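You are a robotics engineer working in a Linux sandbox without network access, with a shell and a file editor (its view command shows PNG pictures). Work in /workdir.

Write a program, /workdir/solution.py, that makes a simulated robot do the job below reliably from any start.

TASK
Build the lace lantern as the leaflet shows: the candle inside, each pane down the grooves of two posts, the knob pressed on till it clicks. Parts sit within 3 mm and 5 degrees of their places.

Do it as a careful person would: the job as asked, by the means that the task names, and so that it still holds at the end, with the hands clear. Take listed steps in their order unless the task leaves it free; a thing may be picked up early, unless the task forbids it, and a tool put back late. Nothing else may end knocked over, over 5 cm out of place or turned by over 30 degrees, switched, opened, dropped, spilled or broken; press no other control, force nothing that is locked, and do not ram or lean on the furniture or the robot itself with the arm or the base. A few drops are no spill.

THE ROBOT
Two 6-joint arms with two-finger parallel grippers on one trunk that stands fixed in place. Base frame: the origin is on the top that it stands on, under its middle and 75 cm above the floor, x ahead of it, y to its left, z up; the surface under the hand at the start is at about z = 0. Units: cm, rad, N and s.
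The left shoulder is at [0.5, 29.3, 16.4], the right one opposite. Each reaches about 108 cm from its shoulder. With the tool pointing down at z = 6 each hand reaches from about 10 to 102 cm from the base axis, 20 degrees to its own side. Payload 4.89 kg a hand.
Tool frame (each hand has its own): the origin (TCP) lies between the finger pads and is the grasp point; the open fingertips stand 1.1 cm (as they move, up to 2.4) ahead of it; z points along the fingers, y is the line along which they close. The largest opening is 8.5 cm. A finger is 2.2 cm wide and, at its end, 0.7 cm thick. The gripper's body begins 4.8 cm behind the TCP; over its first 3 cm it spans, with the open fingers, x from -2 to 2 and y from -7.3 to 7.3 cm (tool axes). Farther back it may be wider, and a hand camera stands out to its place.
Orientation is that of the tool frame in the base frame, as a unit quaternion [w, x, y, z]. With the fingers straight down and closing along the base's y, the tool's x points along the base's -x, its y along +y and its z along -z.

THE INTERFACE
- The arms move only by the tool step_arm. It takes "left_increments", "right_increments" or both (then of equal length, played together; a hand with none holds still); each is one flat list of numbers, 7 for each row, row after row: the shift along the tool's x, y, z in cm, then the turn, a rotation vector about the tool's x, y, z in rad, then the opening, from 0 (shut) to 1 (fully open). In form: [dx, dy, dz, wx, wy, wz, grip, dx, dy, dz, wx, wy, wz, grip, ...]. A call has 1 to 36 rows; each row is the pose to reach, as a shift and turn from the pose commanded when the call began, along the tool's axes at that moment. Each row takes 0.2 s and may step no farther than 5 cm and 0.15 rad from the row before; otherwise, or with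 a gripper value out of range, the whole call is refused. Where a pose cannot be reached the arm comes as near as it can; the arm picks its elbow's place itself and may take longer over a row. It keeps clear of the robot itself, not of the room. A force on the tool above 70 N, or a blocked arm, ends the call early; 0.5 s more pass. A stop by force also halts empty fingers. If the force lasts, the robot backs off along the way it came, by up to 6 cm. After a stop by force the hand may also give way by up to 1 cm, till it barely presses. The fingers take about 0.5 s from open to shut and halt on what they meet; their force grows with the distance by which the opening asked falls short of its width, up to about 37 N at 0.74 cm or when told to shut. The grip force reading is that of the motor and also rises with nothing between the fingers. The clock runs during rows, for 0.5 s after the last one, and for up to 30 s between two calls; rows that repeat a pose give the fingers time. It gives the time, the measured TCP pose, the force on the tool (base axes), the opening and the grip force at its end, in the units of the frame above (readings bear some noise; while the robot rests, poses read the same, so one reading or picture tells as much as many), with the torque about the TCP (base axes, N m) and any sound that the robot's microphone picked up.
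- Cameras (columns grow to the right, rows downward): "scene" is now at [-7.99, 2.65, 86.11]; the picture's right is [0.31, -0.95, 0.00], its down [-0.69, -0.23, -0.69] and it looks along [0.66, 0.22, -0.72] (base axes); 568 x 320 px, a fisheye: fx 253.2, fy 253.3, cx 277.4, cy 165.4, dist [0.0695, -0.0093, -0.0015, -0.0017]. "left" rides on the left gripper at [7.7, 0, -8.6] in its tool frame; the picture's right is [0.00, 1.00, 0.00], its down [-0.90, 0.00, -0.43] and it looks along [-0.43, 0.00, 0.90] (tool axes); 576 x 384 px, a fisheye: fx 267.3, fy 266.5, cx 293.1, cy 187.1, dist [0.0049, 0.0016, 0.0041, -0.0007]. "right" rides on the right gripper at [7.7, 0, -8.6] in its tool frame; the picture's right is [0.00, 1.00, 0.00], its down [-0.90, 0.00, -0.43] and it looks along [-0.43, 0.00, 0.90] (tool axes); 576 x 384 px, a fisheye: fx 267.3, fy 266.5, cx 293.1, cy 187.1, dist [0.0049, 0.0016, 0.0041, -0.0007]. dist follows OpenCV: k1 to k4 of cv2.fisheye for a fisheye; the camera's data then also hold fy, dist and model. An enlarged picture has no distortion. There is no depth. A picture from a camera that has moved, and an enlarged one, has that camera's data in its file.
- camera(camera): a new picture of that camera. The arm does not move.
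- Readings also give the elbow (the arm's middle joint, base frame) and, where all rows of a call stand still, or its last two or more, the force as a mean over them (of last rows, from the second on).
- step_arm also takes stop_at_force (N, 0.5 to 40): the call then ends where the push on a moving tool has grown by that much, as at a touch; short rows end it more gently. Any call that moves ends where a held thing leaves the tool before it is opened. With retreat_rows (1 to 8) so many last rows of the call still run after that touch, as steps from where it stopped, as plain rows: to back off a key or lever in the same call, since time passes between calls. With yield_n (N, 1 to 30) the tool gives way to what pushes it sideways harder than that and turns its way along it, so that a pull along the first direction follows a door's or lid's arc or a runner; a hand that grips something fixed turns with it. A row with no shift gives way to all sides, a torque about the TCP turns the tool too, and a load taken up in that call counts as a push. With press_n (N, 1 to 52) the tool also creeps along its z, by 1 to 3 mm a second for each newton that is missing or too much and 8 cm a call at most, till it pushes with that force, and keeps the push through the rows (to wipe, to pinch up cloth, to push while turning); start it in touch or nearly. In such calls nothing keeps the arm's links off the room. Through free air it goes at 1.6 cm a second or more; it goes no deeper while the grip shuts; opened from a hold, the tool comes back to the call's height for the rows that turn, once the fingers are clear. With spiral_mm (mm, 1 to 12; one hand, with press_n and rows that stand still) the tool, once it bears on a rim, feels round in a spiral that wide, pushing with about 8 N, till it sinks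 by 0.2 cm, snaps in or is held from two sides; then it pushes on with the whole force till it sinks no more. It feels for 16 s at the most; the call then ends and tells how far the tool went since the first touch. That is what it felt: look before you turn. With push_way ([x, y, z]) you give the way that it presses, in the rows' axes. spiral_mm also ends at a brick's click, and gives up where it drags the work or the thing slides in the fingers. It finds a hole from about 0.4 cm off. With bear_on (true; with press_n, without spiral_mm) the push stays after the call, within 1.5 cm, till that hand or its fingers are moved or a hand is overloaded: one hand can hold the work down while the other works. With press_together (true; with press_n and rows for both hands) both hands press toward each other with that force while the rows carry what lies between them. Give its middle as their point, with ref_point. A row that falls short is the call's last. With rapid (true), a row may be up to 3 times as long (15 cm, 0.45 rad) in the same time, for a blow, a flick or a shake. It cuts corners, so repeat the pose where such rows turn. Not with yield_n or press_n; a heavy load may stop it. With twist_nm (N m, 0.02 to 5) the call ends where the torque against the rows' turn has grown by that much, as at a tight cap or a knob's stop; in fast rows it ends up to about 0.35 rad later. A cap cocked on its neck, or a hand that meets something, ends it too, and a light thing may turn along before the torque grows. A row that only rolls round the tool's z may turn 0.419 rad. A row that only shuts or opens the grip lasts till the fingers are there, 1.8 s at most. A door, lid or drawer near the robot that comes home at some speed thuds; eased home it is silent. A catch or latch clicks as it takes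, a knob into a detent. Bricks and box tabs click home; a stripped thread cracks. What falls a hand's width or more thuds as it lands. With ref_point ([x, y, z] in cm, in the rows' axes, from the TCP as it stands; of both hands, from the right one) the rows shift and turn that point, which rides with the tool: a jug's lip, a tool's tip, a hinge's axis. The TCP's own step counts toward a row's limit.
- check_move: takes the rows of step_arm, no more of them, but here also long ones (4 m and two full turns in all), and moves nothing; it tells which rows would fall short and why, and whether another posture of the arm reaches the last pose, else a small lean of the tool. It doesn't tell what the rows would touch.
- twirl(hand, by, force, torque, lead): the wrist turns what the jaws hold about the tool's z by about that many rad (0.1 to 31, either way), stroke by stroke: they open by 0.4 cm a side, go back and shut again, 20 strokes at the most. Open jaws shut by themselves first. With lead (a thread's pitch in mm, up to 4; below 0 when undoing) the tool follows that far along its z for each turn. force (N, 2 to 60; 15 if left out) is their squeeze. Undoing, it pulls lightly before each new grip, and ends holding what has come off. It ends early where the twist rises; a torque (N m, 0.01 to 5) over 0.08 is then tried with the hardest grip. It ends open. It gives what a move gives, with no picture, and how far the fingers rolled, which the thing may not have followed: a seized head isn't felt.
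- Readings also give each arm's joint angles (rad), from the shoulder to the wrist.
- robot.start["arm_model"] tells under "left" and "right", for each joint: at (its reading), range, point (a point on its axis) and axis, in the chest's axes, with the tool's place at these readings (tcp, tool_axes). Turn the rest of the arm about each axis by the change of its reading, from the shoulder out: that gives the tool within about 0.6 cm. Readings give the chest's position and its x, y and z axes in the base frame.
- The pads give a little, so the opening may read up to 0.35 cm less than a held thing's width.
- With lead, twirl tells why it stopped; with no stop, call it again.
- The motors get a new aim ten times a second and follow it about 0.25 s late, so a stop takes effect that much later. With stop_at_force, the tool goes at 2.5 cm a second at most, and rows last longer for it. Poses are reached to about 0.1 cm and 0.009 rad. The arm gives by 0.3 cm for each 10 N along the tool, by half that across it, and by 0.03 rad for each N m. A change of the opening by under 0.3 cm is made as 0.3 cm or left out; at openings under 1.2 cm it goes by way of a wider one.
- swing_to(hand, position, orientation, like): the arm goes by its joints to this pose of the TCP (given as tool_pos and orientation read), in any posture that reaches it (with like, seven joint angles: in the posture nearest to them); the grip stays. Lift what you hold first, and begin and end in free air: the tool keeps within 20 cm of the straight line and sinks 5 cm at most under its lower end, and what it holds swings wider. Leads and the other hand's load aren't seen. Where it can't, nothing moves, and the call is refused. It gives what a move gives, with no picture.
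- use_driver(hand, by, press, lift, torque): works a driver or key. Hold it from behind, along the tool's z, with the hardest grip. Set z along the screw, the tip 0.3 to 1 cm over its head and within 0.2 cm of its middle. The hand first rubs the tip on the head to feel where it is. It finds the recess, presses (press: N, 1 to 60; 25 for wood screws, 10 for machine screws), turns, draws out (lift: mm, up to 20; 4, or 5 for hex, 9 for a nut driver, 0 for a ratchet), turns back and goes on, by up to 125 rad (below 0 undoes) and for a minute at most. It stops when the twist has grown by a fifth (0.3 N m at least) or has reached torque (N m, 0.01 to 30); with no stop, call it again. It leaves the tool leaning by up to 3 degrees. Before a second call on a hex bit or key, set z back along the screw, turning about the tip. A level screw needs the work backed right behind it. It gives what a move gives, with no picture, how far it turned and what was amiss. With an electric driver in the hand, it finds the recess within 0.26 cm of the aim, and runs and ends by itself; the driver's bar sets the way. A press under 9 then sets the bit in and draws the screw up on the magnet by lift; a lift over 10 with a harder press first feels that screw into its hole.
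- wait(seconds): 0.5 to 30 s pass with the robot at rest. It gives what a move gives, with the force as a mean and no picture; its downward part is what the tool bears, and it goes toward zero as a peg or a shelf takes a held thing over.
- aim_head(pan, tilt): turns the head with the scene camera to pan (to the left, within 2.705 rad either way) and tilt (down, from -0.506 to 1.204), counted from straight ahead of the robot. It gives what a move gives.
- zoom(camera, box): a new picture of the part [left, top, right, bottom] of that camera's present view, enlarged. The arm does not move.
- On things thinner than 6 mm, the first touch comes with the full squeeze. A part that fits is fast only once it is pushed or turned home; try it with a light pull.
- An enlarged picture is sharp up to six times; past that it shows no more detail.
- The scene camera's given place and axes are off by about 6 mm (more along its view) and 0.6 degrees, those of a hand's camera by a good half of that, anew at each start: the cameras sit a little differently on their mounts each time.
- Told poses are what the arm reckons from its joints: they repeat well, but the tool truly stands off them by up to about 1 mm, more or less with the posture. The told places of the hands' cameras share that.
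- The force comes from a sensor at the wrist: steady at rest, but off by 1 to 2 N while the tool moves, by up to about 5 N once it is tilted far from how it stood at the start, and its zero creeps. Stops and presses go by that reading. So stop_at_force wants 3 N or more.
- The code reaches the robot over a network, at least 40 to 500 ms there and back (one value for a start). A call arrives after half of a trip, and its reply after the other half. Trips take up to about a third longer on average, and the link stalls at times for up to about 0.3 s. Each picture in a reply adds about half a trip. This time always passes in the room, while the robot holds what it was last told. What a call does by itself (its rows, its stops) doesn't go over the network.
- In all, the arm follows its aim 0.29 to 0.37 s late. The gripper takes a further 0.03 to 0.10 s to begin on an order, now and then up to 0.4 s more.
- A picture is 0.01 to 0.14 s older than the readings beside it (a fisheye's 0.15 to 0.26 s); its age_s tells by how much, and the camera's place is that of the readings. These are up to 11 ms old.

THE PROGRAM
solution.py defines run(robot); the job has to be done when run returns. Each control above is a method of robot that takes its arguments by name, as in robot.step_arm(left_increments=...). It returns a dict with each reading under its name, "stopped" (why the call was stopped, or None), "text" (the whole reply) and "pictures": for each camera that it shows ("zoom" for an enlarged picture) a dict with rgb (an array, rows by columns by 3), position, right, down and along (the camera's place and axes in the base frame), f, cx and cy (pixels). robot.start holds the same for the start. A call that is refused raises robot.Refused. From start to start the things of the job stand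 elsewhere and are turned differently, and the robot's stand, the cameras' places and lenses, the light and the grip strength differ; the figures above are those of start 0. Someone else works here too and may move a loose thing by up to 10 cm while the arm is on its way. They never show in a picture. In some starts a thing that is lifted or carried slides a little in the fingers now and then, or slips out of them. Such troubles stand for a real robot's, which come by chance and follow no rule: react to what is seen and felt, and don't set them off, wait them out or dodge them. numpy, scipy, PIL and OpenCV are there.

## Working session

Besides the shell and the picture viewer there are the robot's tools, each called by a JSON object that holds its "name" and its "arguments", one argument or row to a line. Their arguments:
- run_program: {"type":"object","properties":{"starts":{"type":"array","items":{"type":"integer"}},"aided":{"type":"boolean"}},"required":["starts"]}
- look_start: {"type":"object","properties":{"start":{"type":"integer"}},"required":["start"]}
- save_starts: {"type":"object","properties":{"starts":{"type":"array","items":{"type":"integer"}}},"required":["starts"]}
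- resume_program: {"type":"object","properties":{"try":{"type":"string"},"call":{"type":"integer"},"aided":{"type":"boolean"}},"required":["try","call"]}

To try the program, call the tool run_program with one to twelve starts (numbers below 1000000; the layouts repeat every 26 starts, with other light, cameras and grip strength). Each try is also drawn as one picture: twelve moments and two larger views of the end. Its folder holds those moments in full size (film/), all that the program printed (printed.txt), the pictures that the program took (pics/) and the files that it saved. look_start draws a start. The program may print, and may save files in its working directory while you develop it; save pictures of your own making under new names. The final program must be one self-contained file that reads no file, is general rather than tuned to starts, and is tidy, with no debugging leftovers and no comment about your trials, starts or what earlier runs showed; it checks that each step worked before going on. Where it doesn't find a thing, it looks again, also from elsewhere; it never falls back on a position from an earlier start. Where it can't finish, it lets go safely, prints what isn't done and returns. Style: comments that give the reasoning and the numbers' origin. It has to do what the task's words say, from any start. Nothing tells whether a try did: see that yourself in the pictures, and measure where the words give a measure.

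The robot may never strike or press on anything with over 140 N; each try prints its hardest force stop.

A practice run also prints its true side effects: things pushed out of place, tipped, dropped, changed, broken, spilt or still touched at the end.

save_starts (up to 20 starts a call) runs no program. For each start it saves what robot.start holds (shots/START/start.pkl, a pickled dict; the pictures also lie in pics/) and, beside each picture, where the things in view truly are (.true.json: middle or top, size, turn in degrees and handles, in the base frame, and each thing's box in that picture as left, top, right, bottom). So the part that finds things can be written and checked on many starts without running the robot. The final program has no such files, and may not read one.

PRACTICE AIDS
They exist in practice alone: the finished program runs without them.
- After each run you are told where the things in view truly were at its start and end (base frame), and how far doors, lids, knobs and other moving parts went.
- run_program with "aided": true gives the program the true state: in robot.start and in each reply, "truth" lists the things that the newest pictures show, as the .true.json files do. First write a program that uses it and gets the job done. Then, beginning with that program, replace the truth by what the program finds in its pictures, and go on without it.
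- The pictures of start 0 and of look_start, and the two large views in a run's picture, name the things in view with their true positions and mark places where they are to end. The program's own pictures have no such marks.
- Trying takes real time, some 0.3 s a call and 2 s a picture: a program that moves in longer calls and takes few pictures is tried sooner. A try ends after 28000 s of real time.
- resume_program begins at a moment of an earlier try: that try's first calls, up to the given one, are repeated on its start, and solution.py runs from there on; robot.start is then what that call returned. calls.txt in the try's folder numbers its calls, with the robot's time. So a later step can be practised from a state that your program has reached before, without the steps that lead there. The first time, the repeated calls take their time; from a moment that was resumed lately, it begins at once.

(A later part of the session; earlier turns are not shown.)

```bash
cd /workdir/dev; cat p3_parts.py p4_reach.py
```

```text
# --------------------------------------------------------------------------
# The kit. Sizes are in cm, measured in enlarged pictures of the parts. Each
# part's frame has its origin in the middle of its underside, with z up.
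# --------------------------------------------------------------------------

PITCH = 5.2             # sockets, panes and frame holes lie this far from the lantern's axis
BASE_TOP = 2.2
POST_TOP = 14.2         # over the table, with the post in its socket


def circle(radius, z, count=12):
    angles = 2 * np.pi * (np.arange(count) + 0.5) / count
    return np.c_[radius * np.cos(angles), radius * np.sin(angles), np.full(count, z)]


def base_shape():
    shape = Shape()
    shape.loop(square(7.5, BASE_TOP), 0.5)
    for x, y, _ in square(PITCH, 0):
        shape.loop(square(0.615, BASE_TOP - 0.11, x, y), 0.4)       # throat, under the chamfer
    shape.solids.append(Solid.box([-7.5, -7.5, 0], [7.5, 7.5, BASE_TOP - 0.12]))
    return shape


def cup_shape():
    shape = Shape()
    shape.ring(2.4, 1.7, 48)
    shape.ring(2.1, 1.7, 16)
    shape.ring(2.4, 0.0, 24)
    shape.barrel(2.4, 0.0, 2.4, 1.7, 3)
    return shape


def candle_shape():
    shape = Shape()
    shape.ring(1.9, 4.4, 40)
    shape.ring(1.9, 0.0, 24)
    shape.barrel(1.9, 0.0, 1.9, 4.4, 8)
    shape.barrel(0.45, 5.1, 0.08, 6.4, 3)                           # the flame
    return shape


def post_shape():
    """The grooves face +x and +y: 0.4 wide, 0.5 deep, flaring to 0.77 at the top."""
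    shape = Shape()
    half, mouth, floor, foot, top = 0.9, 0.385, 0.4, 1.5, 13.5
    outline = [(-half, -half), (half, -half), (half, -mouth), (floor, -mouth), (floor, mouth), (half, mouth),
               (half, half), (mouth, half), (mouth, floor), (-mouth, floor), (-mouth, half), (-half, half)]
    shape.loop(np.array([(x, y, top) for x, y in outline]), 0.2)
    shape.loop(square(half, foot), 0.4)
    for corner in square(half, foot):
        shape.line(corner, corner + (top - foot) * UP, 1.0)
    for side in (-0.2, 0.2):
        shape.line((half, side, foot), (half, side, top - 0.7), 1.5)
        shape.line((side, half, foot), (side, half, top - 0.7), 1.5)
    shape.solids += [Solid.box([-half, -half, foot], [half, half, top]), Solid.taper(8, 0.37, top, 0.25, 14.6)]
    return shape


def pane_shape():
    shape = Shape()
    half, thick, top, bevel = 4.75, 0.15, 11.95, 0.35
    for y in (-thick, thick):
        shape.line((bevel - half, y, top), (half - bevel, y, top), 0.45)
        for x in (-half, half):
            shape.line((x, y, bevel), (x, y, top - bevel), 1.0)
    for side in (-1, 1):
        for x, z in ((half - bevel, top), (half, top - bevel), (half, bevel)):
            shape.line((side * x, -thick, z), (side * x, thick, z), 0.1)
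    shape.solids += [Solid.box([-half, -thick, bevel], [half, thick, top - bevel]),
                     Solid.box([bevel - half, -thick, 0], [half - bevel, thick, top])]
    return shape


def frame_shape():
    shape = Shape()
    shape.loop(square(6.5, 1.2), 0.6)
    shape.loop(square(3.9, 1.2), 0.6)
    shape.loop(square(6.5, 0.0), 1.5)
    for quarter in range(4):
        turned = level(0, 0, 0, quarter * QUARTER)
        shape.ring(0.62, 1.2, 6, *carry(turned, (PITCH, PITCH, 0))[:2])
        shape.solids.append(Solid.box([3.9, -6.5, 0], [6.5, 6.5, 1.2]).moved(turned))
    return shape


def roof_shape():
    """A plug 0.9 tall under the eaves fits the frame's window; the collar carries the knob's pin."""
    shape = Shape()
    shape.loop(square(6.0, 1.3), 0.5)
    shape.loop(square(6.0, 0.9), 1.5)
    shape.loop(square(3.82, 0.9), 1.0)
    shape.loop(square(3.62, 0.0), 1.0)
    for eave, ridge in zip(square(6.0, 1.3), square(1.6, 4.1)):
        shape.line(eave, ridge, 1.2)
    shape.ring(1.3, 6.0, 20)
    shape.barrel(1.3, 4.1, 1.3, 6.0, 3)
    shape.barrel(0.3, 6.0, 0.3, 6.8, 2)
    shape.solids += [Solid.taper(4, 3.62, 0.0, 3.82, 0.9), Solid.taper(4, 6.0, 0.9, 6.0, 1.3),
                     Solid.taper(4, 6.0, 1.3, 1.6, 4.1)]
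    return shape


def knob_shape():
    shape = Shape()
    shape.ring(1.38, 2.6, 36)
    shape.ring(1.38, 1.4, 36)
    shape.ring(0.8, 0.0, 12)
    shape.barrel(1.38, 1.4, 1.38, 2.6, 4)
    shape.barrel(1.38, 2.6, 0.53, 3.13, 2)
    shape.barrel(0.8, 0.0, 0.8, 1.4, 3)
    return shape


def board_shape():
    shape = Shape()
    shape.loop(square(6.0, 2.2), 1.0)
    for x, y, _ in square(3.0, 0):
        shape.loop(square(0.615, 2.09, x, y), 0.4)
    shape.solids.append(Solid.box([-6, -6, 0], [6, 6, 2.08]))
    return shape


RACK_SLOTS = (-6.75, -2.25, 2.25, 6.75)


def rack_shape():
    shape = Shape()
    shape.loop(square(1, 3.0) * (4, 9, 1), 1.0)
    for y, side in itertools.product(RACK_SLOTS, (-0.2, 0.2)):
        shape.line((-4, y + side, 3), (4, y + side, 3), 1.6)
    shape.solids.append(Solid.box([-4, -9, 0], [4, 9, 3]))
    return shape


def pads_shape():
    """The finger pads as the hand's camera sees them at the full opening, in the tool frame."""
    shape = Shape()
    half, rubber, tip, root = 4.26, 0.16, 1.04, -2.71
    for side in (-1, 1):
        shape.line((1.097, side * (half + rubber), tip - 0.5), (1.097, side * (half + rubber), root), 0.15)
        shape.line((-1.097, side * half, tip - 0.5), (-1.097, side * half, root), 0.15)
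        shape.line((-0.7, side * half, tip), (0.7, side * half, tip), 0.1)
        shape.line((1.097, side * (half + rubber), root), (1.097, side * (half + 0.67), root), 0.06)
        shape.line((-1.097, side * half, root), (-1.097, side * (half + 0.25), root), 0.06)
    return shape


LEAFLET_FACE = pose((0, -9.8, 0.5), (np.radians(60), 0, 0))         # an A3 sheet leaning back on a stand


def leaflet_shape():
    shape = Shape()
    shape.loop(carry(LEAFLET_FACE, [(-21, 0, 0), (21, 0, 0), (21, 30, 0), (-21, 30, 0)]), 1.2)
    shape.solids.append(Solid.box([-21, 0, -0.3], [21, 30, 0]).moved(LEAFLET_FACE))
    return shape


def block(low, high, T=np.eye(4)):
    """A box for clearance checks: its middle's pose and its half sizes."""
    low, high = np.asarray(low, float), np.asarray(high, float)
    return T @ pose((low + high) / 2), (high - low) / 2


def column(half, z0, z1):
    return block((-half, -half, z0), (half, half, z1))


class Kind:
    """What is known of one kind of thing.

    colour: its colour class; period: the yaw after which it looks the same (0 if round);
    skin: points on it that show that colour; halo: points just off it, which don't;
    blocks: boxes around it; holds: the kind and the poses of the parts that stand in it."""

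    def __init__(self, name, shape, colour, period, skin, halo, blocks, holds=(None, ())):
        self.name, self.shape, self.colour, self.period = name, shape, colour, period
        self.skin, self.halo = np.reshape(skin, (-1, 3)), np.reshape(halo, (-1, 3))
        self.blocks, self.holds = blocks, holds
        # Points at most 2.5 cm apart that fill its boxes.
        self.points = np.vstack([carry(T, list(itertools.product(*(np.linspace(-h, h, 2 + int(h / 1.25)) for h in half))))
                                 for T, half in blocks])
        self.height = self.points[:, 2].max()


class Piece:
    """One thing on the table. While it stands in a `holder` (the board, the rack or the lantern's base),
    `place` is its proper pose in that holder's frame."""

    def __init__(self, kind, T):
        self.kind, self.T = kind, T
        self.holder = self.place = None
        self.astray = False         # it has left the fingers or its place, and T no longer holds

    def seat(self, holder, place):
        self.holder, self.place, self.T = holder, place, holder.T @ place

    def built_in(self):
        return self.holder is not None and self.holder.kind is BASE

    def stands(self):
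        """Whether it stands upright on the table, rather than lying as it fell."""
        return tilt_of(self.T) < 0.06 and self.T[2, 3] < 0.7

    def lies_at(self, T):
        """Whether it is within the job's 3 mm and 5 degrees of a pose; a round part may be turned about its axis."""
        off = inverse(T) @ self.T
        turn = np.linalg.norm(turn_of(off)) if self.kind.period else tilt_of(off)
        return np.linalg.norm(self.middle() - carry(T, self.kind.height / 2 * UP)) < 0.3 and turn < np.radians(5)

    def middle(self):
        return carry(self.T, self.kind.height / 2 * UP)

    def solids(self):
        return [solid.moved(self.T) for solid in self.kind.shape.solids]

    def blocks(self):
        return [(self.T @ T, half) for T, half in self.kind.blocks]

    def points(self):
        return carry(self.T, self.kind.points)


BASE = Kind("base", base_shape(), "pale", QUARTER,
            np.vstack([circle(4.0, 2.2, 8), square(6.7, 2.2), circle(6.7, 2.2, 12)]),
            np.vstack([circle(11.5, 2.2), square(9, 2.2)]), [column(7.5, 0, 2.2)])
CUP = Kind("cup", cup_shape(), "gold", 0, np.vstack([circle(2.1, 1.7), circle(1, 1, 4)]), circle(3.9, 1.0),
           [column(2.4, 0, 1.7)])
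CANDLE = Kind("candle", candle_shape(), "pale", 0, np.vstack([circle(1.4, 4.4, 8), circle(1.2, 2, 6)]),
              circle(3.8, 2.5), [column(1.9, 0, 4.4), column(0.5, 4.4, 6.4)])
POST = Kind("post", post_shape(), "mint", QUARTER, [(0, 0, z) for z in (4, 6.5, 9, 11.5)], [],
            [column(0.9, 1.5, 13.5), column(0.6, 0, 14.65)])
PANE = Kind("pane", pane_shape(), "red", np.pi,
            [(x, 0, z) for x in (-4.2, 0, 4.2) for z in (10.6, 11.5)] + [(-4.2, 0, 6), (4.2, 0, 6)], [],
            [block((-4.75, -0.15, 0), (4.75, 0.15, 11.95))])
FRAME = Kind("frame", frame_shape(), "mint", QUARTER,
             [carry(level(0, 0, 0, k * QUARTER), [(5.2, y, 1.2) for y in (-3.6, -1.2, 1.2, 3.6)]) for k in range(4)],
             np.vstack([circle(2.5, 1.2, 6), circle(10, 1.2, 8)]),
             [block((3.9, -6.5, 0), (6.5, 6.5, 1.2), level(0, 0, 0, k * QUARTER)) for k in range(4)])
ROOF = Kind("roof", roof_shape(), "pale", QUARTER,
            np.vstack([circle(3.0, 3.0, 6), circle(5.2, 1.7, 8), square(5.2, 1.7)]),
            np.vstack([circle(9.5, 1.3), square(7.2, 1.3)]),
            [column(6.0, 0, 2.0), column(4.9, 0, 3.0), column(3.3, 0, 3.6), column(2.4, 0, 4.1),
             column(1.3, 0, 6.0), column(0.3, 0, 7.0)])
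KNOB = Kind("knob", knob_shape(), "gold", 0, np.vstack([circle(1.0, 2.2, 8), circle(0.4, 2.8, 3)]), circle(2.8, 1.8),
            [column(0.8, 0, 1.4), column(1.4, 1.4, 3.13)])
BOARD = Kind("post board", board_shape(), "mint", QUARTER, [], [(0, 0, 7), *circle(7.5, 7, 8)],
             [column(6, 0, 2.2)], (POST, [level(x, y, 0.7) for x, y, _ in square(3, 0)]))
RACK = Kind("pane rack", rack_shape(), "red", np.pi, [], square(1, 11.5) * (6.5, 8, 1),
            [block((-4, -9, 0), (4, 9, 3))], (PANE, [level(0, y, 0.6) for y in RACK_SLOTS]))
PADS = Kind("finger pads", pads_shape(), None, 0, [], [], [block((-1.1, -5, -2.7), (1.1, 5, 1.1))])
LEAFLET = Kind("leaflet", leaflet_shape(), "pale", 2 * np.pi,
               carry(LEAFLET_FACE, [(x, y, 0) for x in (-19, -9, 0, 9, 19) for y in (2, 10, 26)]),
               [(x, -13, 0) for x in (-18, -9, 0, 9, 18)] + [(-24, -8, 0), (24, -8, 0)],
               [block((-21.5, 0, -4), (21.5, 30.5, 0.7), LEAFLET_FACE), block((-21.5, 2, 0), (21.5, 10, 22))])


# --------------------------------------------------------------------------
# Reach and clearance. The controller doesn't keep the arms off the room, so
# every move is first tried on this model. Lengths follow the robot's arm_model.
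# --------------------------------------------------------------------------

UPPER_ARM, FOREARM, WRIST, HAND = 42.5, 39.2, 10.0, 24.2
SHOULDER_IN, ELBOW_IN, WRIST_IN = 13.8, 0.7, 13.4       # sideways offsets, toward the trunk
SHOULDER_SWEEP = 21.8                                   # the shoulder's cap circles this far out
# The joints' ranges less a reserve, and short of the stretched elbow and the folded wrist.
JOINT_LOW = np.array([-2.9, -1.0, 0.3, -1.1, 0.35, -2.95])
JOINT_HIGH = np.array([2.9, 1.9, 2.8, 4.7, 2.79, 2.95])
LEVERS = np.array([25, 20, 15, 8, 8, 4])                # checks per rad of each joint: one every 2 to 3 cm
LINK_RADII = np.array([6.0, 5.5, 6.0, 4.3, 4.3, 4.3, 4.3])
LINK_SPHERES = (4, 8, 4, 9, 4, 3, 5)
FULL_OPENING = 8.52
LINK_MARGIN = 1.2       # covers the links' estimated thickness and a first sighting's error
SELF_MARGIN = 3.2       # as much as check_move wants between the open hand and its own arm
TRAVEL_MARGIN = 2.0     # the hand lags its aim at speed and cuts corners by about 1 cm


def fingertip(width):
    """How far the tips stand ahead of the TCP: they swing on links 5.7 cm long."""
    return 2.4 - 5.7 * (1 - np.sqrt(1 - (width / 11.4 - 0.1) ** 2))


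def hand_spheres(*widths):
    """Rows of x, y, z, radius in the tool frame: the camera, then pads and finger links at these openings."""
    spheres = [(7.7, 0, -10.0, 2.8), (4.5, 0, -12.0, 2.8)]
    for width, side in itertools.product(widths, (-1, 1)):
        tip, half = fingertip(width), width / 2
        spheres += [(x, side * (half + radius), tip - back, radius)
                    for x in (-0.65, 0.65) for back, radius in ((0.45, 0.45), (1.7, 0.5), (3.0, 0.65))]
        spheres += [(0, side * (half + 1.6), tip - 5.2, 1.7), (0, side * (4.2 + 0.15 * width), -7.0, 2.1)]
    return np.array(spheres)


class Boxes:
    """Obstacles: boxes, each with a pose, half sizes and a rounding radius."""

    def __init__(self, blocks):
        self.axes = np.hstack([b[0][:3, :3] for b in blocks]).astype(np.float32)
        self.middles = np.concatenate([b[0][:3, 3] @ b[0][:3, :3] for b in blocks]).astype(np.float32)
        self.halves = np.concatenate([b[1] for b in blocks]).astype(np.float32)
        self.roundings = np.array([b[2] if len(b) > 2 else 0 for b in blocks], np.float32)

    def distances(self, points):
        outside = np.abs(points.reshape(-1, 3).astype(np.float32) @ self.axes - self.middles) - self.halves
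        outside = np.maximum(outside, 0) ** 2
        distances = np.sqrt(outside[:, 0::3] + outside[:, 1::3] + outside[:, 2::3]) - self.roundings
        return distances.reshape(points.shape[:-1] + (-1,))


def rod(start, end, radius):
    along = unit(end - start)
    across = unit(np.cross(along, np.eye(3)[np.abs(along).argmin()]))
    T = pose((start + end) / 2)
    T[:3, :3] = np.column_stack([across, np.cross(along, across), along])
    return T, np.array([0, 0, np.linalg.norm(end - start) / 2]), radius


def between(T0, T1, count):
    """Poses on the straight way from one pose to another, both included."""
    turn, shift = turn_of(inverse(T0) @ T1), T1[:3, 3] - T0[:3, 3]
    return np.array([shifted(T0 @ pose(turn=share * turn), share * shift) for share in np.linspace(0, 1, count)])


class Linkage:
    """One arm's six joints, in the posture that it starts in: elbow up, hand below the wrist."""

    def __init__(self, side, root):
        self.side, self.root = side, np.asarray(root, float)
        self.foot = rod(self.root * (1, 1, 0), self.root + UP, 7.0)

    def plane(self, heading):
        cos, sin = np.cos(heading), np.sin(heading)
        return np.stack([cos, sin, 0 * cos], -1), self.side * np.stack([-sin, cos, 0 * cos], -1)

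    def joints(self, poses, least=0.0):
        """Joint rows for tool poses, or None if one is out of reach or has less leeway than `least`."""
        poses = np.reshape(poses, (-1, 4, 4))
        x, z = poses[:, :3, 0], poses[:, :3, 2]
        wrist = poses[:, :3, 3] - HAND * z - self.root
        radius = np.hypot(wrist[:, 0], wrist[:, 1])
        if radius.min() < WRIST_IN:
            return None
        heading = np.arctan2(wrist[:, 1], wrist[:, 0]) - self.side * np.arcsin(WRIST_IN / radius)
        ahead, inward = self.plane(heading)
        link = unit(self.side * np.cross(z, inward))
        out, up = np.sum((wrist - WRIST * link) * ahead, 1), wrist[:, 2] - WRIST * link[:, 2]
        elbow = np.arccos(np.clip((out ** 2 + up ** 2 - UPPER_ARM ** 2 - FOREARM ** 2) / (2 * UPPER_ARM * FOREARM), -1, 1))
        lean = np.arctan2(out, up) - np.arctan2(FOREARM * np.sin(elbow), UPPER_ARM + FOREARM * np.cos(elbow))
        dip = np.arctan2(-link[:, 2], np.sum(link * ahead, 1))
        roll = self.side * np.arctan2(np.sum(np.cross(x, link) * z, 1), -np.sum(link * x, 1))
        q = np.column_stack([wrap(self.side * heading), lean, elbow, lean + elbow - dip,
                             np.arccos(np.clip(np.sum(z * inward, 1), -1, 1)), roll])
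        return q if self.leeway(q) > least and np.abs(np.diff(q, axis=0)).max(initial=0) < 1.5 else None

    @staticmethod
    def leeway(q):
        """About how many rad joint rows keep within their ranges, and the wrist 10 cm ahead of the shoulder's
        axis: over that axis, the controller may flip the arm into another posture."""
        _, lean, elbow, pitch = np.reshape(q, (-1, 6)).T[:4]
        ahead = UPPER_ARM * np.sin(lean) + FOREARM * np.sin(lean + elbow) + WRIST * np.cos(lean + elbow - pitch)
        return min(np.min(q - JOINT_LOW), np.min(JOINT_HIGH - q), (ahead.min() - 10) / UPPER_ARM)

    def retreat(self, q, T):
        """Joint rows on the straight way from a posture to a pose, or None. They may use up a little of the reserve."""
        (here,), _ = self.chain(q)
        count = 2 + int(np.linalg.norm((T - here)[:3, 3]) / 2)
        return self.joints(between(here, T, count), min(self.leeway(q), 0) - 0.05)

    def chain(self, q):
        """Tool poses for joint rows, and the two ends of each link."""
        turn, lean, elbow, pitch, swivel, roll = np.reshape(q, (-1, 6)).T[:, :, None]
        ahead, inward = self.plane(self.side * turn[:, 0])
        knee = self.root + UPPER_ARM * (np.sin(lean) * ahead + np.cos(lean) * UP)
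        cuff = knee + FOREARM * (np.sin(lean + elbow) * ahead + np.cos(lean + elbow) * UP)
        dip = lean + elbow - pitch
        link = np.cos(dip) * ahead - np.sin(dip) * UP
        z = np.cos(swivel) * inward - np.sin(swivel) * (np.sin(dip) * ahead + np.cos(dip) * UP)
        x = -np.cos(roll) * link - self.side * np.sin(roll) * np.cross(z, link)
        wrist = cuff + WRIST_IN * inward + WRIST * link
        poses = np.tile(np.eye(4), (len(z), 1, 1))
        poses[:, :3] = np.stack([x, np.cross(z, x), z, wrist + HAND * z], -1)
        cap = (SHOULDER_SWEEP - LINK_RADII[0]) * inward
        links = [(self.root + 0 * cap, self.root + cap), (self.root + SHOULDER_IN * inward, knee + SHOULDER_IN * inward),
                 (knee + cap, knee), (knee + ELBOW_IN * inward, cuff + ELBOW_IN * inward),
                 (cuff - inward, cuff + WRIST_IN * inward), (wrist - (WRIST + 2.5) * link, wrist),
                 (wrist - 3 * z, wrist + (HAND - 10) * z)]
        return poses, np.array(links)

    def spheres(self, q, hand):
        """Middles (for each joint row) and radii of the spheres that fill the links and `hand`."""
        poses, links = self.chain(q)
        middles = [start[:, None] + np.linspace(0, 1, count)[:, None] * (end - start)[:, None]
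                   for (start, end), count in zip(links, LINK_SPHERES)]
        middles.append(hand[:, :3] @ poses[:, :3, :3].transpose(0, 2, 1) + poses[:, None, :3, 3])
        return np.concatenate(middles, 1), np.r_[np.repeat(LINK_RADII, LINK_SPHERES), hand[:, 3]]

    def blocks(self, q):
        """The arm as an obstacle."""
        (T,), links = self.chain(q)
        return ([rod(start[0], end[0], radius) for (start, end), radius in zip(links, LINK_RADII)] +
                [block((-2, -7.3, -8), (2, 7.3, 2.4), T), block((0, -2.8, -14), (10.5, 2.8, -7), T)])


class Clearance:
    """How an arm fits among obstacles, with its hand opened to `widths` and the points `load` in it."""

    def __init__(self, linkage, blocks, widths, margin, load=np.zeros((0, 3))):
        self.linkage, self.boxes, self.foot = linkage, Boxes(blocks), Boxes([linkage.foot])
        real = np.vstack([hand_spheres(*widths), np.c_[load, np.zeros(len(load))]])
        # The controller reckons with wide open fingers, so their spheres follow; they only count against the arm.
        self.hand = np.vstack([real, hand_spheres(FULL_OPENING)[2:]])
        self.bulky = sum(LINK_SPHERES) + 2                          # links and camera, before the fingers
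        self.wanted = np.r_[np.full(self.bulky, max(LINK_MARGIN, margin - 0.5)), np.full(len(real) - 2, margin),
                            np.full(len(self.hand) - len(real), -99)]

    def spare(self, q):
        """For each joint row, the room beyond the margin between each sphere and each obstacle."""
        middles, radii = self.linkage.spheres(q, self.hand)
        room = self.boxes.distances(middles) - (radii + self.wanted)[:, None]
        # From the last link on, the arm can also meet its own foot, shoulder and upper arm.
        inner, outer = sum(LINK_SPHERES[:2]), sum(LINK_SPHERES[:-1])
        own = np.linalg.norm(middles[:, outer:, None] - middles[:, None, :inner], axis=3) - radii[:inner]
        own = np.concatenate([own, self.foot.distances(middles[:, outer:])], 2).min(2) - radii[outer:] - SELF_MARGIN
        return np.dstack([room, np.pad(own, ((0, 0), (outer, 0)), constant_values=99)])

    def rating(self, poses):
        """What it costs to work at these poses, and their joint rows: tight spots and joints near their ends count."""
        q = self.linkage.joints(poses)
        if q is None:
            return np.inf, None
        spare = self.spare(q).min(axis=(0, 2))
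        room = spare[:self.bulky].min()
        if spare[self.bulky:].min() < 0 or room < -0.6:
            return np.inf, None
        strain = np.maximum(0.3 - np.minimum(q - JOINT_LOW, JOINT_HIGH - q).min(0), 0).sum()
        return max(2 - room, 0) ** 2 + 6 * strain, q

    def passes(self, rows):
        """Whether joint rows keep the margins, or at least come no closer to anything than the first row."""
        spare = self.spare(rows)
        return np.all(spare >= np.minimum(spare[0], 0) - 0.1)

    def route(self, start, goal, detours=400):
        """Legs of joint rows from one posture to another, or None.

        Where either end is closer to a thing than the margin, the way may be just as close to it."""
        allowed = np.minimum(self.spare(np.array([start, goal])).min(0), 0) - 0.1
        least = min(self.linkage.leeway(start), 0) - 0.05

        def clear(leg):
            return (leg is not None and self.linkage.leeway(leg) > least and
                    all(np.all(self.spare(rows) >= allowed) for rows in (leg[::5], leg)))

        def swing(q0, q1):
            return np.linspace(q0, q1, 2 + int(np.abs(q1 - q0) @ LEVERS))

        def rise(q, height):
            (T,), _ = self.linkage.chain(q)
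            climb = height - T[2, 3]
            return q[None] if climb < 0.5 else self.linkage.retreat(q, shifted(T, climb * UP))

        def branch(tree, via):
            """Joins a posture to a tree, which lists a rise and the stops from there to each of its postures."""
            for first, stops in sorted(tree, key=lambda node: np.abs(node[1][-1] - via) @ LEVERS)[:3]:
                if clear(swing(stops[-1], via)):
                    tree.append((first, [*stops, via]))
                    return tree[-1]
            return None

        def taut(stops):
            """Legs through as few of the stops as will do."""
            far = next((n for n in range(len(stops) - 1, 1, -1) if clear(swing(stops[0], stops[n]))), 1)
            return [swing(stops[0], stops[far])] + (taut(stops[far:]) if far < len(stops) - 1 else [])

        out, back = [], []
        for height in (0, 14, 20, 26, 31, 36, 42, 48):
            first, last = rise(start, height), rise(goal, height)
            if clear(first) and clear(last) and clear(swing(first[-1], last[-1])):
                return [first, swing(first[-1], last[-1]), last[::-1]]
            for tree, leg in ((out, first), (back, last)):
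                if clear(leg) and not (tree and len(leg) == 1):
                    tree.append((leg, [leg[-1]]))
        # Else trees grow from both ends, by stops ever farther off the direct way, till they meet.
        chance = np.random.default_rng(0)
        for attempt in range(detours if out and back else 0):
            first, last = (tree[chance.integers(len(tree))][1][-1] for tree in (out, back))
            wide = min(attempt / 40, 1)
            turn, lean, elbow, roll = chance.uniform((-wide, -0.6, -0.5, -wide), (wide, 0.3, 0.5, wide))
            via = first + chance.uniform(-0.2, 1.2, 6) * (last - first) + (turn, lean, elbow, lean + elbow, 0, roll)
            via = np.clip(via, JOINT_LOW, JOINT_HIGH)
            if 20 < self.linkage.chain(via)[0][0, 2, 3] < 55 and clear(via[None]):
                there, onward = branch(out, via), branch(back, via)
                if there and onward:
                    return [there[0], *taut(there[1] + onward[1][-2::-1]), onward[0][::-1]]
        return None
```

```bash
cd /workdir/dev; cat p5_find.py
```

```text
# --------------------------------------------------------------------------
# Finding things in pictures
# --------------------------------------------------------------------------

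def screens_of(pieces):
    return [solid for piece in pieces for solid in piece.solids()]


def move_together(pieces, motion):
    for piece in pieces:
        piece.T = motion @ piece.T


def best_of(results):
    """Of results that begin with how well they fit, the best."""
    return max(results, key=lambda result: result[0])


def assign(pieces, poses):
    for piece, T in zip(pieces, poses):
        piece.T = T


def ladder(reach, step):
    count = int(np.ceil(reach / step - 0.3))
    return np.arange(-count, count + 1) * step


def comb(pieces, view, frame, reach, step, around):
    """Motions from a grid along and about the axes of `frame`: those that lay the pieces on the most edges."""
    points = np.vstack([piece.points() for piece in pieces])
    blur = max(0.55 * step * view.pixels_per_cm(points.mean(0)), 0.5)
    soft = cv2.GaussianBlur(view.smooth, (0, 0), blur)
    gx, gy = (cv2.Sobel(soft, cv2.CV_32F, *order) * (np.hypot(blur, 0.8) / 8) for order in ((1, 0), (0, 1)))
    # Edge direction as a doubled angle; a step of 15 grey levels gets half of the full vote.
    field = np.dstack([np.sum(gx * gx - gy * gy, 2), np.sum(2 * gx * gy, 2)])
    field /= np.sum(gx * gx + gy * gy, 2, keepdims=True) + 100

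    local = carry(inverse(frame), points)
    levers = [np.linalg.norm(np.delete(local, axis, 1), axis=1).max() for axis in range(3)]
    shifts = np.array(list(itertools.product(*(ladder(r, step) for r in reach[:3]))))
    grid, scores = [], []
    for turn in itertools.product(*(ladder(r, 1.4 * step / lever) for r, lever in zip(reach[3:], levers))):
        motion = frame @ pose(turn=turn) @ inverse(frame)
        screens = [solid.moved(motion) for solid in screens_of(pieces)]
        world, along = [], []
        for piece in pieces:
            own = [solid for other, solid in zip([p for p in pieces for _ in p.kind.shape.solids], screens)
                   if other is not piece]
            shown, _, ways, _ = outline(view, piece.kind.shape, motion @ piece.T, around + own)
            world.append(carry(motion @ piece.T, shown))
            along.append(ways)
        thin = 1 + sum(map(len, world)) // 200
        world, along = np.vstack(world)[::thin], np.vstack(along)[::thin]
        wanted = np.c_[along[:, 1] ** 2 - along[:, 0] ** 2, -2 * along[:, 0] * along[:, 1]]
        votes = sample(field, view.project(world + (shifts @ frame[:3, :3].T)[:, None]))
        scores.append(np.sum(votes * wanted, axis=(1, 2)) / (len(world) + 10))
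        grid.append(np.c_[shifts, np.tile(turn, (len(shifts), 1))])
    grid, scores = np.vstack(grid), np.concatenate(scores)
    # A coarse grid can rank wrongly, as where a row of panes also fits one slot farther on.
    peaks, least = [], 0.7 * scores.max()
    while not peaks or len(peaks) < 3 and step > 0.2 and scores.max() > max(least, 0):
        peaks.append(grid[scores.argmax()])
        scores[np.linalg.norm((grid - peaks[-1]) * (1, 1, 1, *levers), axis=1) < 3 * step] = -np.inf
    return peaks


def matches_of(pieces, view, reach, around):
    return [Match(view, piece.kind.shape, piece.T, reach, around + screens_of(p for p in pieces if p is not piece))
            for piece in pieces]


def locate(pieces, view, frame, reach, others=(), slack=None):
    """Moves the pieces, as one body, to where the picture shows them; returns how well they fit there.

    They may be off by `reach` (three shifts and three turns in the axes of `frame`). The fine fit
    also frees what `slack` gives a width."""
    around, reach = screens_of(others), np.asarray(reach, float)
    slack = reach if slack is None else np.maximum(reach, slack)
    first = [piece.T for piece in pieces]

    def place(x):
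        for piece, T in zip(pieces, first):
            piece.T = frame @ pose(x[:3], x[3:]) @ inverse(frame) @ T
        return [piece.T for piece in pieces]

    scale = view.pixels_per_cm(np.mean([piece.points().mean(0) for piece in pieces], 0))
    step = np.clip(reach[:2].max() / 7, max(0.1, 1.2 / scale), 1.0)
    coarse, fine = max(0.7 * step * scale, 1.0), np.hypot(0.7, 0.02 * scale)
    results = []
    for x in comb(pieces, view, frame, reach, step, around):
        for spread in np.geomspace(coarse, fine, 2 + int(np.log2(coarse / fine + 0.5))):
            place(x)
            x, _ = settle(matches_of(pieces, view, 2 * spread + 1.5, around), place, x, slack, spread, 4)
        results.append((agreement(pieces, view, around), x))
    fit, x = best_of(results)
    place(x)
    return fit


def agreement(pieces, view, around):
    """From 0 to 1: the share of the pieces' edges that the picture shows, less if little is in view."""
    spread = np.hypot(1.5, 0.05 * view.pixels_per_cm(pieces[0].points().mean(0)))
    matches = matches_of(pieces, view, 2 * spread, around)
    weights = np.concatenate([m.misfit(piece.T, spread)[1] for m, piece in zip(matches, pieces)])
    return weights.sum() / (len(weights) + 3) * enough(len(weights), [m.share for m in matches])


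def enough(count, shares):
    """1 where so many edge points, or such shares of them, are enough to judge by; less where they aren't."""
    return min(1, max(2.5 * np.mean(shares), count / 120))


def exposure(pieces, view, around):
    """From 0 to 1: whether enough of the pieces is in view. The picture itself isn't looked at."""
    outlines = [outline(view, piece.kind.shape, piece.T, around + screens_of(p for p in pieces if p is not piece))
                for piece in pieces]
    return enough(sum(len(points) for points, *_ in outlines), [share for *_, share in outlines])


def follow_up(pieces, view, frame, reaches, others, play):
    """Like locate, for pieces that most likely lie within `play` of where they were. Few edges in view
    can fit in more than one way, so a pose from each wider one of `reaches` has to fit clearly better."""
    first = [piece.T for piece in pieces]
    best, poses = -1, first
    for reach in [np.zeros(6), *reaches]:
        assign(pieces, first)
        fit = locate(pieces, view, frame, reach, others, play)
        if fit > best + 0.06:
            best, poses = fit, [piece.T for piece in pieces]
    assign(pieces, poses)
    return best


def locate_standing(group, view, reach, others):
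    """Like locate, for a thing on the table, with the parts that stand in it, within `reach` cm."""
    holder, *parts = group

    def attempt(poses, reach):
        assign(group, poses)
        turn = min(reach / 10, 0.3) if holder.kind.period else 0
        fit = locate(group, view, holder.T, (reach, reach, 0, 0, 0, turn), others, (0, 0, 0.1, 0, 0, 0))
        if holder.kind.holds[0] and fit > 0.15:
            fit = locate_singly(holder, parts, view, others)
        return fit, [piece.T for piece in group]

    # Stored parts are sought both as they were last seen and in their proper places.
    seen, proper = [piece.T for piece in group], [holder.T] + [holder.T @ part.place for part in parts]
    fit, poses = best_of(attempt(poses, reach) for poses in [seen, proper][np.allclose(seen, proper):])
    # A row of panes also fits fairly well one slot farther on, and the leaflet one picture farther on.
    repeat = {RACK: (0, 4.5, 0), LEAFLET: (10.9, 0, 0)}.get(holder.kind)
    if repeat and fit > 0.3:
        shifts = [way * poses[0][:3, :3] @ repeat for way in (-1, 1)]
        fit, poses = best_of([(fit, poses), *(attempt([shifted(T, by) for T in poses], 0.5) for by in shifts)])
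    assign(group, poses)
    return fit


def locate_singly(holder, parts, view, others):
    """Fits a store and each part in it by itself. The parts lean by up to 3 degrees, each its own way,
    and a pane may stand anywhere along its open-ended slot; both mislead a fit of the whole."""
    slides = 4 if holder.kind is RACK else 0
    follow_up([holder], view, holder.T, [(0.4, 0.7, 0, 0, 0, 0.02), (max(slides, 0.7), 0.7, 0, 0, 0, 0.1)],
              [*others, *parts], (0.2, 0.2, 0, 0, 0, 0.01))
    for part in parts:
        proper = holder.T @ part.place
        part.T = proper @ pose((np.clip((inverse(proper) @ part.T)[0, 3], -slides, slides), 0, 0))
        locate_stored(part, view, [*others, holder, *(other for other in parts if other is not part)])
    return agreement([holder, *parts], view, screens_of(others))


def locate_stored(part, view, others):
    """Measures a post in the board or a pane in the rack, above all its top."""
    play = (0.1, 0.1, 0.1, 0.01, 0.004, 0.03)
    if part.kind is POST:
        return locate([part], view, shifted(part.T, 10 * UP), (0.4, 0.4, 0, 0, 0, 0), others, play)
    locate([part], view, part.T, (0.3, 0.2, 0, 0.07, 0, 0), others, play)
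    if abs(carry(inverse(part.T), view.eye)[1]) > 2:
        return follow_up([part], view, part.T, [(4, 0, 0, 0, 0, 0)], others, play)
    locate_edge_on(part, view, part.T, [ladder(4, 0.05), [0], [0]], (0.02, 0, 0), 0.6)
    return locate([part], view, part.T, (0.1, 0.2, 0, 0.03, 0, 0), others, play)


def locate_held(part, view, pinch, others):
    """Measures a part in the hand. It can slide between the pads, mostly straight down, and swing about
    their closing line, the y of `pinch`; but it stays flat against them."""
    frame = pinch.copy()
    frame[:3, 0] = unit(np.cross(pinch[:3, 1], UP))
    frame[:3, 2] = np.cross(frame[:3, 0], frame[:3, 1])
    reaches = [(0, 0, 3.5, 0, 0, 0), (0.4, 0, 0.9, 0, 0.12, 0)]
    if part.kind is PANE:
        locate_edge_on(part, view, frame, [ladder(0.6, 0.1), np.arange(-3.6, 1, 0.06), ladder(0.4, 0.008)],
                       (0.25, 0.04, 1.6), 0)
        reaches = []
    elif part.kind is ROOF:
        reaches.append((0, 0, 0.9, 0, 0, 0.35))         # it can also spin on its round collar
    return follow_up([part], view, frame, reaches, others, (0.08, 0.05, 0.08, 0.006, 0.006, 0.02))


def locate_edge_on(pane, view, frame, ranges, costs, astray):
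    """Moves a pane within its plane to where a camera in that plane shows it: as a red stripe, whose
    two ends are corners.

    `ranges` list the shifts along x and z of `frame` and the swings about its y to try. Two corners leave
    one of these free, so each has its cost per cm or rad. The pane's foot may be `astray` cm to either side."""
    warm, cold, _ = view.tints()
    redness = np.clip((warm + cold) / 0.4, 0, 1)        # a pane has about 0.55, wood and white paper 0
    eye = carry(inverse(pane.T), view.eye)
    side = np.sign(eye[0])
    ends = np.array([(4.75 * side, 0, 0.35) if abs(eye[0]) > 5.2 else (4.55 * side, 0, 11.8), (-4.45 * side, 0, 11.93)])
    steps = np.array([-0.55, -0.35, -0.18, -0.06, 0.06, 0.18, 0.35, 0.55])
    probes = carry(inverse(frame) @ pane.T, ends[:, None] + np.sign(ends[:, None, :1]) * steps[:, None] * (1, 0, 0))
    grid = np.array(list(itertools.product(*ranges)))
    x, z, swing = grid.T[..., None, None]
    cos, sin = np.cos(swing), np.sin(swing)
    moved = np.stack([x + cos * probes[..., 0] + sin * probes[..., 2], probes[..., 1] + 0 * x,
                      z - sin * probes[..., 0] + cos * probes[..., 2]], -1)
    world, aside = carry(frame, moved), (1 - ends[:, None, 2:] / 12) * pane.T[:3, 1]
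    reds = np.max([sample(redness, view.project(world + y * aside)) for y in ladder(astray, 0.15)], 0)
    # Glare can leave the stripe little redder than its background, so any step in colour counts as well.
    step = np.linalg.norm(np.moveaxis(sample(view.smooth, view.project(world[:, :, 2:6])), 2, 3) @ (1, 1, -1, -1), axis=2) / 2
    drops = reds @ (-np.sign(steps) / 4) + 0.3 * step / (step + 40)
    shown = view.shows(world[:, :, 3].reshape(-1, 3)).reshape(drops.shape)
    scores = np.where(shown, drops, 0.25).sum(1) - np.abs(grid) @ costs
    x, z, swing = grid[scores.argmax()]
    pane.T = frame @ pose((x, 0, z), (0, swing, 0)) @ inverse(frame) @ pane.T


def coloured(pieces, view, others):
    """The share of the pieces' skin in view that has their colour, less that share of the halo round them."""
    kind = pieces[0].kind
    mask, screens = view.colour(kind.colour).astype(np.float32), screens_of(others)
    skin = np.vstack([carry(piece.T, piece.kind.skin) for piece in pieces if piece.kind.colour == kind.colour])
    shares = []
    for points in (skin, carry(pieces[0].T, kind.halo)):
        points = points[view.shows(points, screens)]
        shares.append(sample(mask, view.project(points)).sum() / (len(points) + 1))
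    return shares[0] - shares[1]


def stock(kind, T):
    """A new piece, followed by the parts that stand in it if it is a holder."""
    pieces = [Piece(kind, T)]
    for place in kind.holds[1]:
        pieces.append(Piece(kind.holds[0], T))
        pieces[-1].seat(pieces[0], place)
    return pieces


CELL = 0.5
TABLE = np.stack(np.meshgrid(np.arange(-24, 100, CELL), np.arange(-90, 104, CELL), [0.0], indexing="ij"), -1)[:, :, 0]


def uncovered(view, pieces, on_table=None):
    """The pixels whose line of sight gets down past the robot and the known pieces, to a point `on_table`."""
    pixels = np.stack(np.meshgrid(*(np.arange(1, size, 3.0) for size in view.size)), -1)
    points = view.on_plane(pixels.reshape(-1, 2), 0)
    free = view.shows(points, screens_of(pieces), 0.4) & (on_table is None or on_table(points))
    free = cv2.resize(free.reshape(pixels.shape[:2]).astype(np.float32), tuple(map(int, view.size)),
                      interpolation=cv2.INTER_NEAREST)
    return np.pad(free[1:-1, 1:-1], 1)


def hunches(pieces, view, free, area):
    """Poses on the table, best first, at which the first of a group of pieces would explain the colours:
    its own colour on its skin (up to 1 point) and bare wood round it (up to 0.6)."""
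    kind, origin = pieces[0].kind, inverse(pieces[0].T)
    skin = np.vstack([carry(origin @ piece.T, piece.kind.skin) for piece in pieces if piece.kind.colour == kind.colour])
    terms = []
    for points, colour, weight in ((skin, kind.colour, 1.0), (kind.halo, "wood", 0.6)):
        mask = view.colour(colour).astype(np.float32)
        # Posts and panes are only a few pixels wide, and their fringes take on a mixed colour.
        votes = (2 * (cv2.dilate(mask, np.ones((3, 3))) if kind.holds[0] and colour != "wood" else mask) - 1) * free
        heights = points[:, 2].round(1)
        layers = {z: sample(votes, view.project(TABLE + z * UP)) * np.float32(weight / len(points)) for z in set(heights)}
        terms += [(point / CELL, layers[z]) for point, z in zip(points, heights)]
    radius = np.hypot(skin[:, 0], skin[:, 1]).max()
    period = kind.period if len(pieces) == 1 + len(kind.holds[1]) else 2 * np.pi
    best, best_yaw = np.full(area.shape, -1, np.float32), np.zeros(area.shape)
    for yaw in np.arange(0, period, min(0.12, 1.6 / radius)) if period else [0.0]:
        turn = level(0, 0, 0, yaw)[:2, :3]
        score = sum(np.roll(layer, -np.rint(turn @ point).astype(int), (0, 1)) for point, layer in terms)
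        best_yaw[score > best] = yaw
        best = np.maximum(best, score)
    best = cv2.GaussianBlur(best, (0, 0), 0.8) * area
    found = []
    while best.max() > 0.6 and len(found) < 3:
        cell = np.unravel_index(best.argmax(), best.shape)
        found.append(level(*TABLE[cell], best_yaw[cell]))
        best[np.linalg.norm(TABLE - TABLE[cell], axis=2) < max(4, radius)] = 0
    return found


def unexplained(view, kind, pieces, on_table):
    """A vote for each pixel that a part of this kind shows there, from -1 to 1. It is faint where a
    known piece has the same colour or may hide the part, and nil where the table isn't behind it."""
    alike = [piece for piece in pieces
             if piece.kind is LEAFLET or piece.kind.colour == kind.colour and not piece.kind.holds[0]]
    mask = view.colour(kind.colour).astype(np.float32)
    votes = mask * (0.1 + 0.9 * uncovered(view, alike)) - (1 - mask) * (0.4 + 0.6 * uncovered(view, pieces))
    return cv2.GaussianBlur(votes * uncovered(view, [], on_table), (0, 0), 1.0)


def surface(kind, chance):
    """Points spread evenly over a part, counted from its middle, and the outward normals there."""
    def depths(points):
        return [solid.offsets - points @ solid.normals.T for solid in kind.shape.solids]

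    points = chance.uniform(kind.points.min(0), kind.points.max(0), (30000, 3))
    found = []
    for solid, depth in zip(kind.shape.solids, depths(points)):
        shell = (depth.min(1) > 0) & (depth.min(1) < 0.1)
        found.append(np.c_[points[shell], solid.normals[depth[shell].argmin(1)]])
    found = chance.permutation(np.vstack(found))
    outer = np.max([depth.min(1) for depth in depths(found[:, :3] + 0.2 * found[:, 3:])], 0) < 0
    return found[outer, :3][:120] - kind.height / 2 * UP, found[outer, 3:][:120]


def relief(pieces):
    """For each cell of the table, the height at which something that falls there comes to rest."""
    heights = np.zeros(TABLE.shape[:2], np.float32)
    for T, half in (b for piece in pieces if piece.kind is not LEAFLET for b in piece.blocks()):
        corners = carry(T, half * list(itertools.product((-1, 1), repeat=3)))
        hull = cv2.convexHull(np.rint((corners - TABLE[0, 0])[:, 1::-1] / CELL).astype(np.int32))
        heights = np.maximum(heights, cv2.fillConvexPoly(np.zeros_like(heights), hull, float(corners[:, 2].max())))
    return heights


def tumbled_hunches(kind, looks, heights, spot, allowed, chance):
    """Poses, best first, in which a part that fell near `spot` would explain the votes in all `looks`.

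    Random poses are drawn along the lines of sight to the part's colour: upright, on the side or upside
    down. The best of each sort are improved by ever smaller random changes. `allowed` tests positions."""
    points, normals = surface(kind, chance)

    def score(positions, turns):
        axes = turns.as_matrix()
        world = positions[:, None] + points @ axes.transpose(0, 2, 1)
        total = 0
        for view, votes in looks:
            # Weighted so, the sum runs over the part's silhouette, which on average is a quarter of its surface.
            facing = np.maximum(np.einsum("nij,ni->nj", axes, unit(view.eye - positions)) @ normals.T, 0)
            total += 4 * np.mean(facing * sample(votes, view.project(world)), 1) / len(looks)
        # It has to rest on something, and can't be inside anything.
        over = world[..., 2] - sample(heights, (world - TABLE[0, 0])[..., 1::-1] / CELL)
        afloat = np.clip(np.abs(over).min(1) - (1.0 if kind is ROOF else 0.2), 0, 3)
        inside = np.mean(np.clip(-over, 0, 1), 1) + 0.3 * np.maximum(-world[..., 2].min(1), 0)
        return total - 0.15 * afloat - inside - 0.004 * np.linalg.norm(positions[:, :2] - spot, axis=1)

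    seeds = [np.zeros((0, 3))]
    for view, votes in looks:
        pixels = np.argwhere(votes > 0.5)[:, ::-1]
        if len(pixels):
            lifts = chance.uniform(0, kind.height / 2 + 1, 2000) + np.maximum(chance.uniform(-20, 20, 2000), 0)
            aside = chance.normal(0, 4 if kind is FRAME else 0.3, (2000, 3)) * (1, 1, 0)    # a frame's middle is empty
            seeds.append(view.on_plane(chance.choice(pixels, 2000), lifts) + aside)
    seeds, found = np.vstack(seeds), []
    seeds = seeds[allowed(seeds)]
    # The frame is the same both ways up, and the roof comes to rest on an eave and its pin.
    for tip in {FRAME: (0, QUARTER), ROOF: (0, 2.37)}.get(kind, (0, QUARTER, np.pi)) if len(seeds) else ():
        spins = chance.integers(4, size=len(seeds)) * QUARTER, chance.uniform(0, 2 * np.pi, len(seeds))
        turns = Rotation.from_euler("zyz", np.c_[spins[0], np.full(len(seeds), tip), spins[1]])
        best = np.argsort(-score(seeds, turns))[:10]
        positions, turns = seeds[best], turns[best]
        for size in np.geomspace(1, 0.06, 20):
            steps = chance.normal(0, size, (len(best), 30, 6)) * (0.8, 0.8, 0.5, 0.12, 0.12, 0.25)
            steps[:, 0] = 0
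            moved = (positions[:, None] + steps[..., :3]).reshape(-1, 3)
            turned = Rotation.from_rotvec(steps[..., 3:].reshape(-1, 3)) * turns[np.repeat(np.arange(len(best)), 30)]
            scores = score(moved, turned).reshape(len(best), 30)
            winners = scores.argmax(1) + 30 * np.arange(len(best))
            positions, turns = moved[winners], turned[winners]
        found += [(value, pose(position, turn) @ pose(-kind.height / 2 * UP))
                  for value, position, turn in zip(scores.max(1), positions, turns.as_rotvec())]
    return [T for value, T in sorted(found, key=lambda entry: -entry[0]) if value > 0.15]


def locate_tumbled(piece, views, others, reach):
    """Fits all six freedoms of a part, from up to `reach` cm off, to several views. Returns the worst view's fit.

    Views from different postures disagree by some 2 mm, so all but the last may see it a little aside."""
    first, frame, around = piece.T, pose(piece.middle()), screens_of(others)
    slack = np.repeat([reach, reach / 2] + [0.15] * (len(views) - 1) + [0], 3)

    def place(x):
        piece.T = frame @ pose(x[:3], x[3:6]) @ inverse(frame) @ first
        return [shifted(piece.T, aside) for aside in x[6:].reshape(-1, 3)]

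    scale, x = np.mean([view.pixels_per_cm(frame[:3, 3]) for view in views]), np.zeros(len(slack))
    for spread in np.geomspace(max(0.6 * reach * scale, 1.5), np.hypot(0.7, 0.02 * scale), 5):
        matches = [Match(view, piece.kind.shape, T, 2 * spread + 1.5, around) for view, T in zip(views, place(x))]
        x, _ = settle(matches, place, x, slack, spread, 3)
    return min(agreement([Piece(piece.kind, T)], view, around) for view, T in zip(views, place(x)))


def likeliest(guesses, views, others, chance):
    """Of guesses at a tumbled part, the one that can be fitted best: its fit and its pose.

    A fit may settle on neighbouring edges, so the best one is shaken and fitted again a few times.
    Upside down, the cup has no edge that it doesn't have upright, so upright poses get a head start."""
    def rated(guess, reach):
        return locate_tumbled(guess, views, others, reach) + 0.06 * (tilt_of(guess.T) < 0.6), guess.T

    fit, T = best_of(rated(guess, 0.4) for guess in guesses)
    for shake in chance.normal(0, 1, (12, 6)) * np.repeat([0.3, 0.05], 3):
        fit, T = best_of([(fit, T), rated(Piece(guesses[0].kind, T @ pose(shake[:3], shake[3:])), 0.2)])
    return fit, T


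def table_colour(view):
    """The table top's log ratios of red and of blue to green: it is the commonest brown before the robot."""
    points = TABLE[::4, ::4].reshape(-1, 3)
    points = points[np.linalg.norm(points - (30, 0, 0), axis=1) < 70]
    log = np.log(sample(view.smooth, view.project(points[view.shows(points)])) + 4)
    ratios = log[:, [0, 2]] - log[:, [1]]
    brown = np.all(np.abs(ratios - (0.32, -0.29)) < 0.14, axis=1)
    return np.median(ratios[brown], axis=0) if brown.sum() > 20 else np.array([0.3, -0.27])


def table_corner(wood):
    """The pose of the table's far right corner, where the walls meet: x points ahead along the right
    wall. It is the corner that takes in the most cells seen as wood (above 0) and the fewest seen as
    something else; those count less, as things on the table aren't wood either."""
    points, votes = TABLE[::2, ::2].reshape(-1, 3), np.clip(wood[::2, ::2].ravel(), -0.15, 1)
    best = -np.inf, None
    for yaw in np.radians(np.arange(-40, 41)):
        local = points @ level(0, 0, 0, yaw)[:3, :3]
        total = np.histogram2d(local[:, 0], -local[:, 1], np.arange(-160, 161), weights=votes)[0].cumsum(0).cumsum(1)
        ahead, right = np.unravel_index(total.argmax(), total.shape)
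        if total.max() > best[0]:
            best = total.max(), level(0, 0, 0, yaw) @ pose((ahead - 159, 159 - right, 0))
    return best[1]
```

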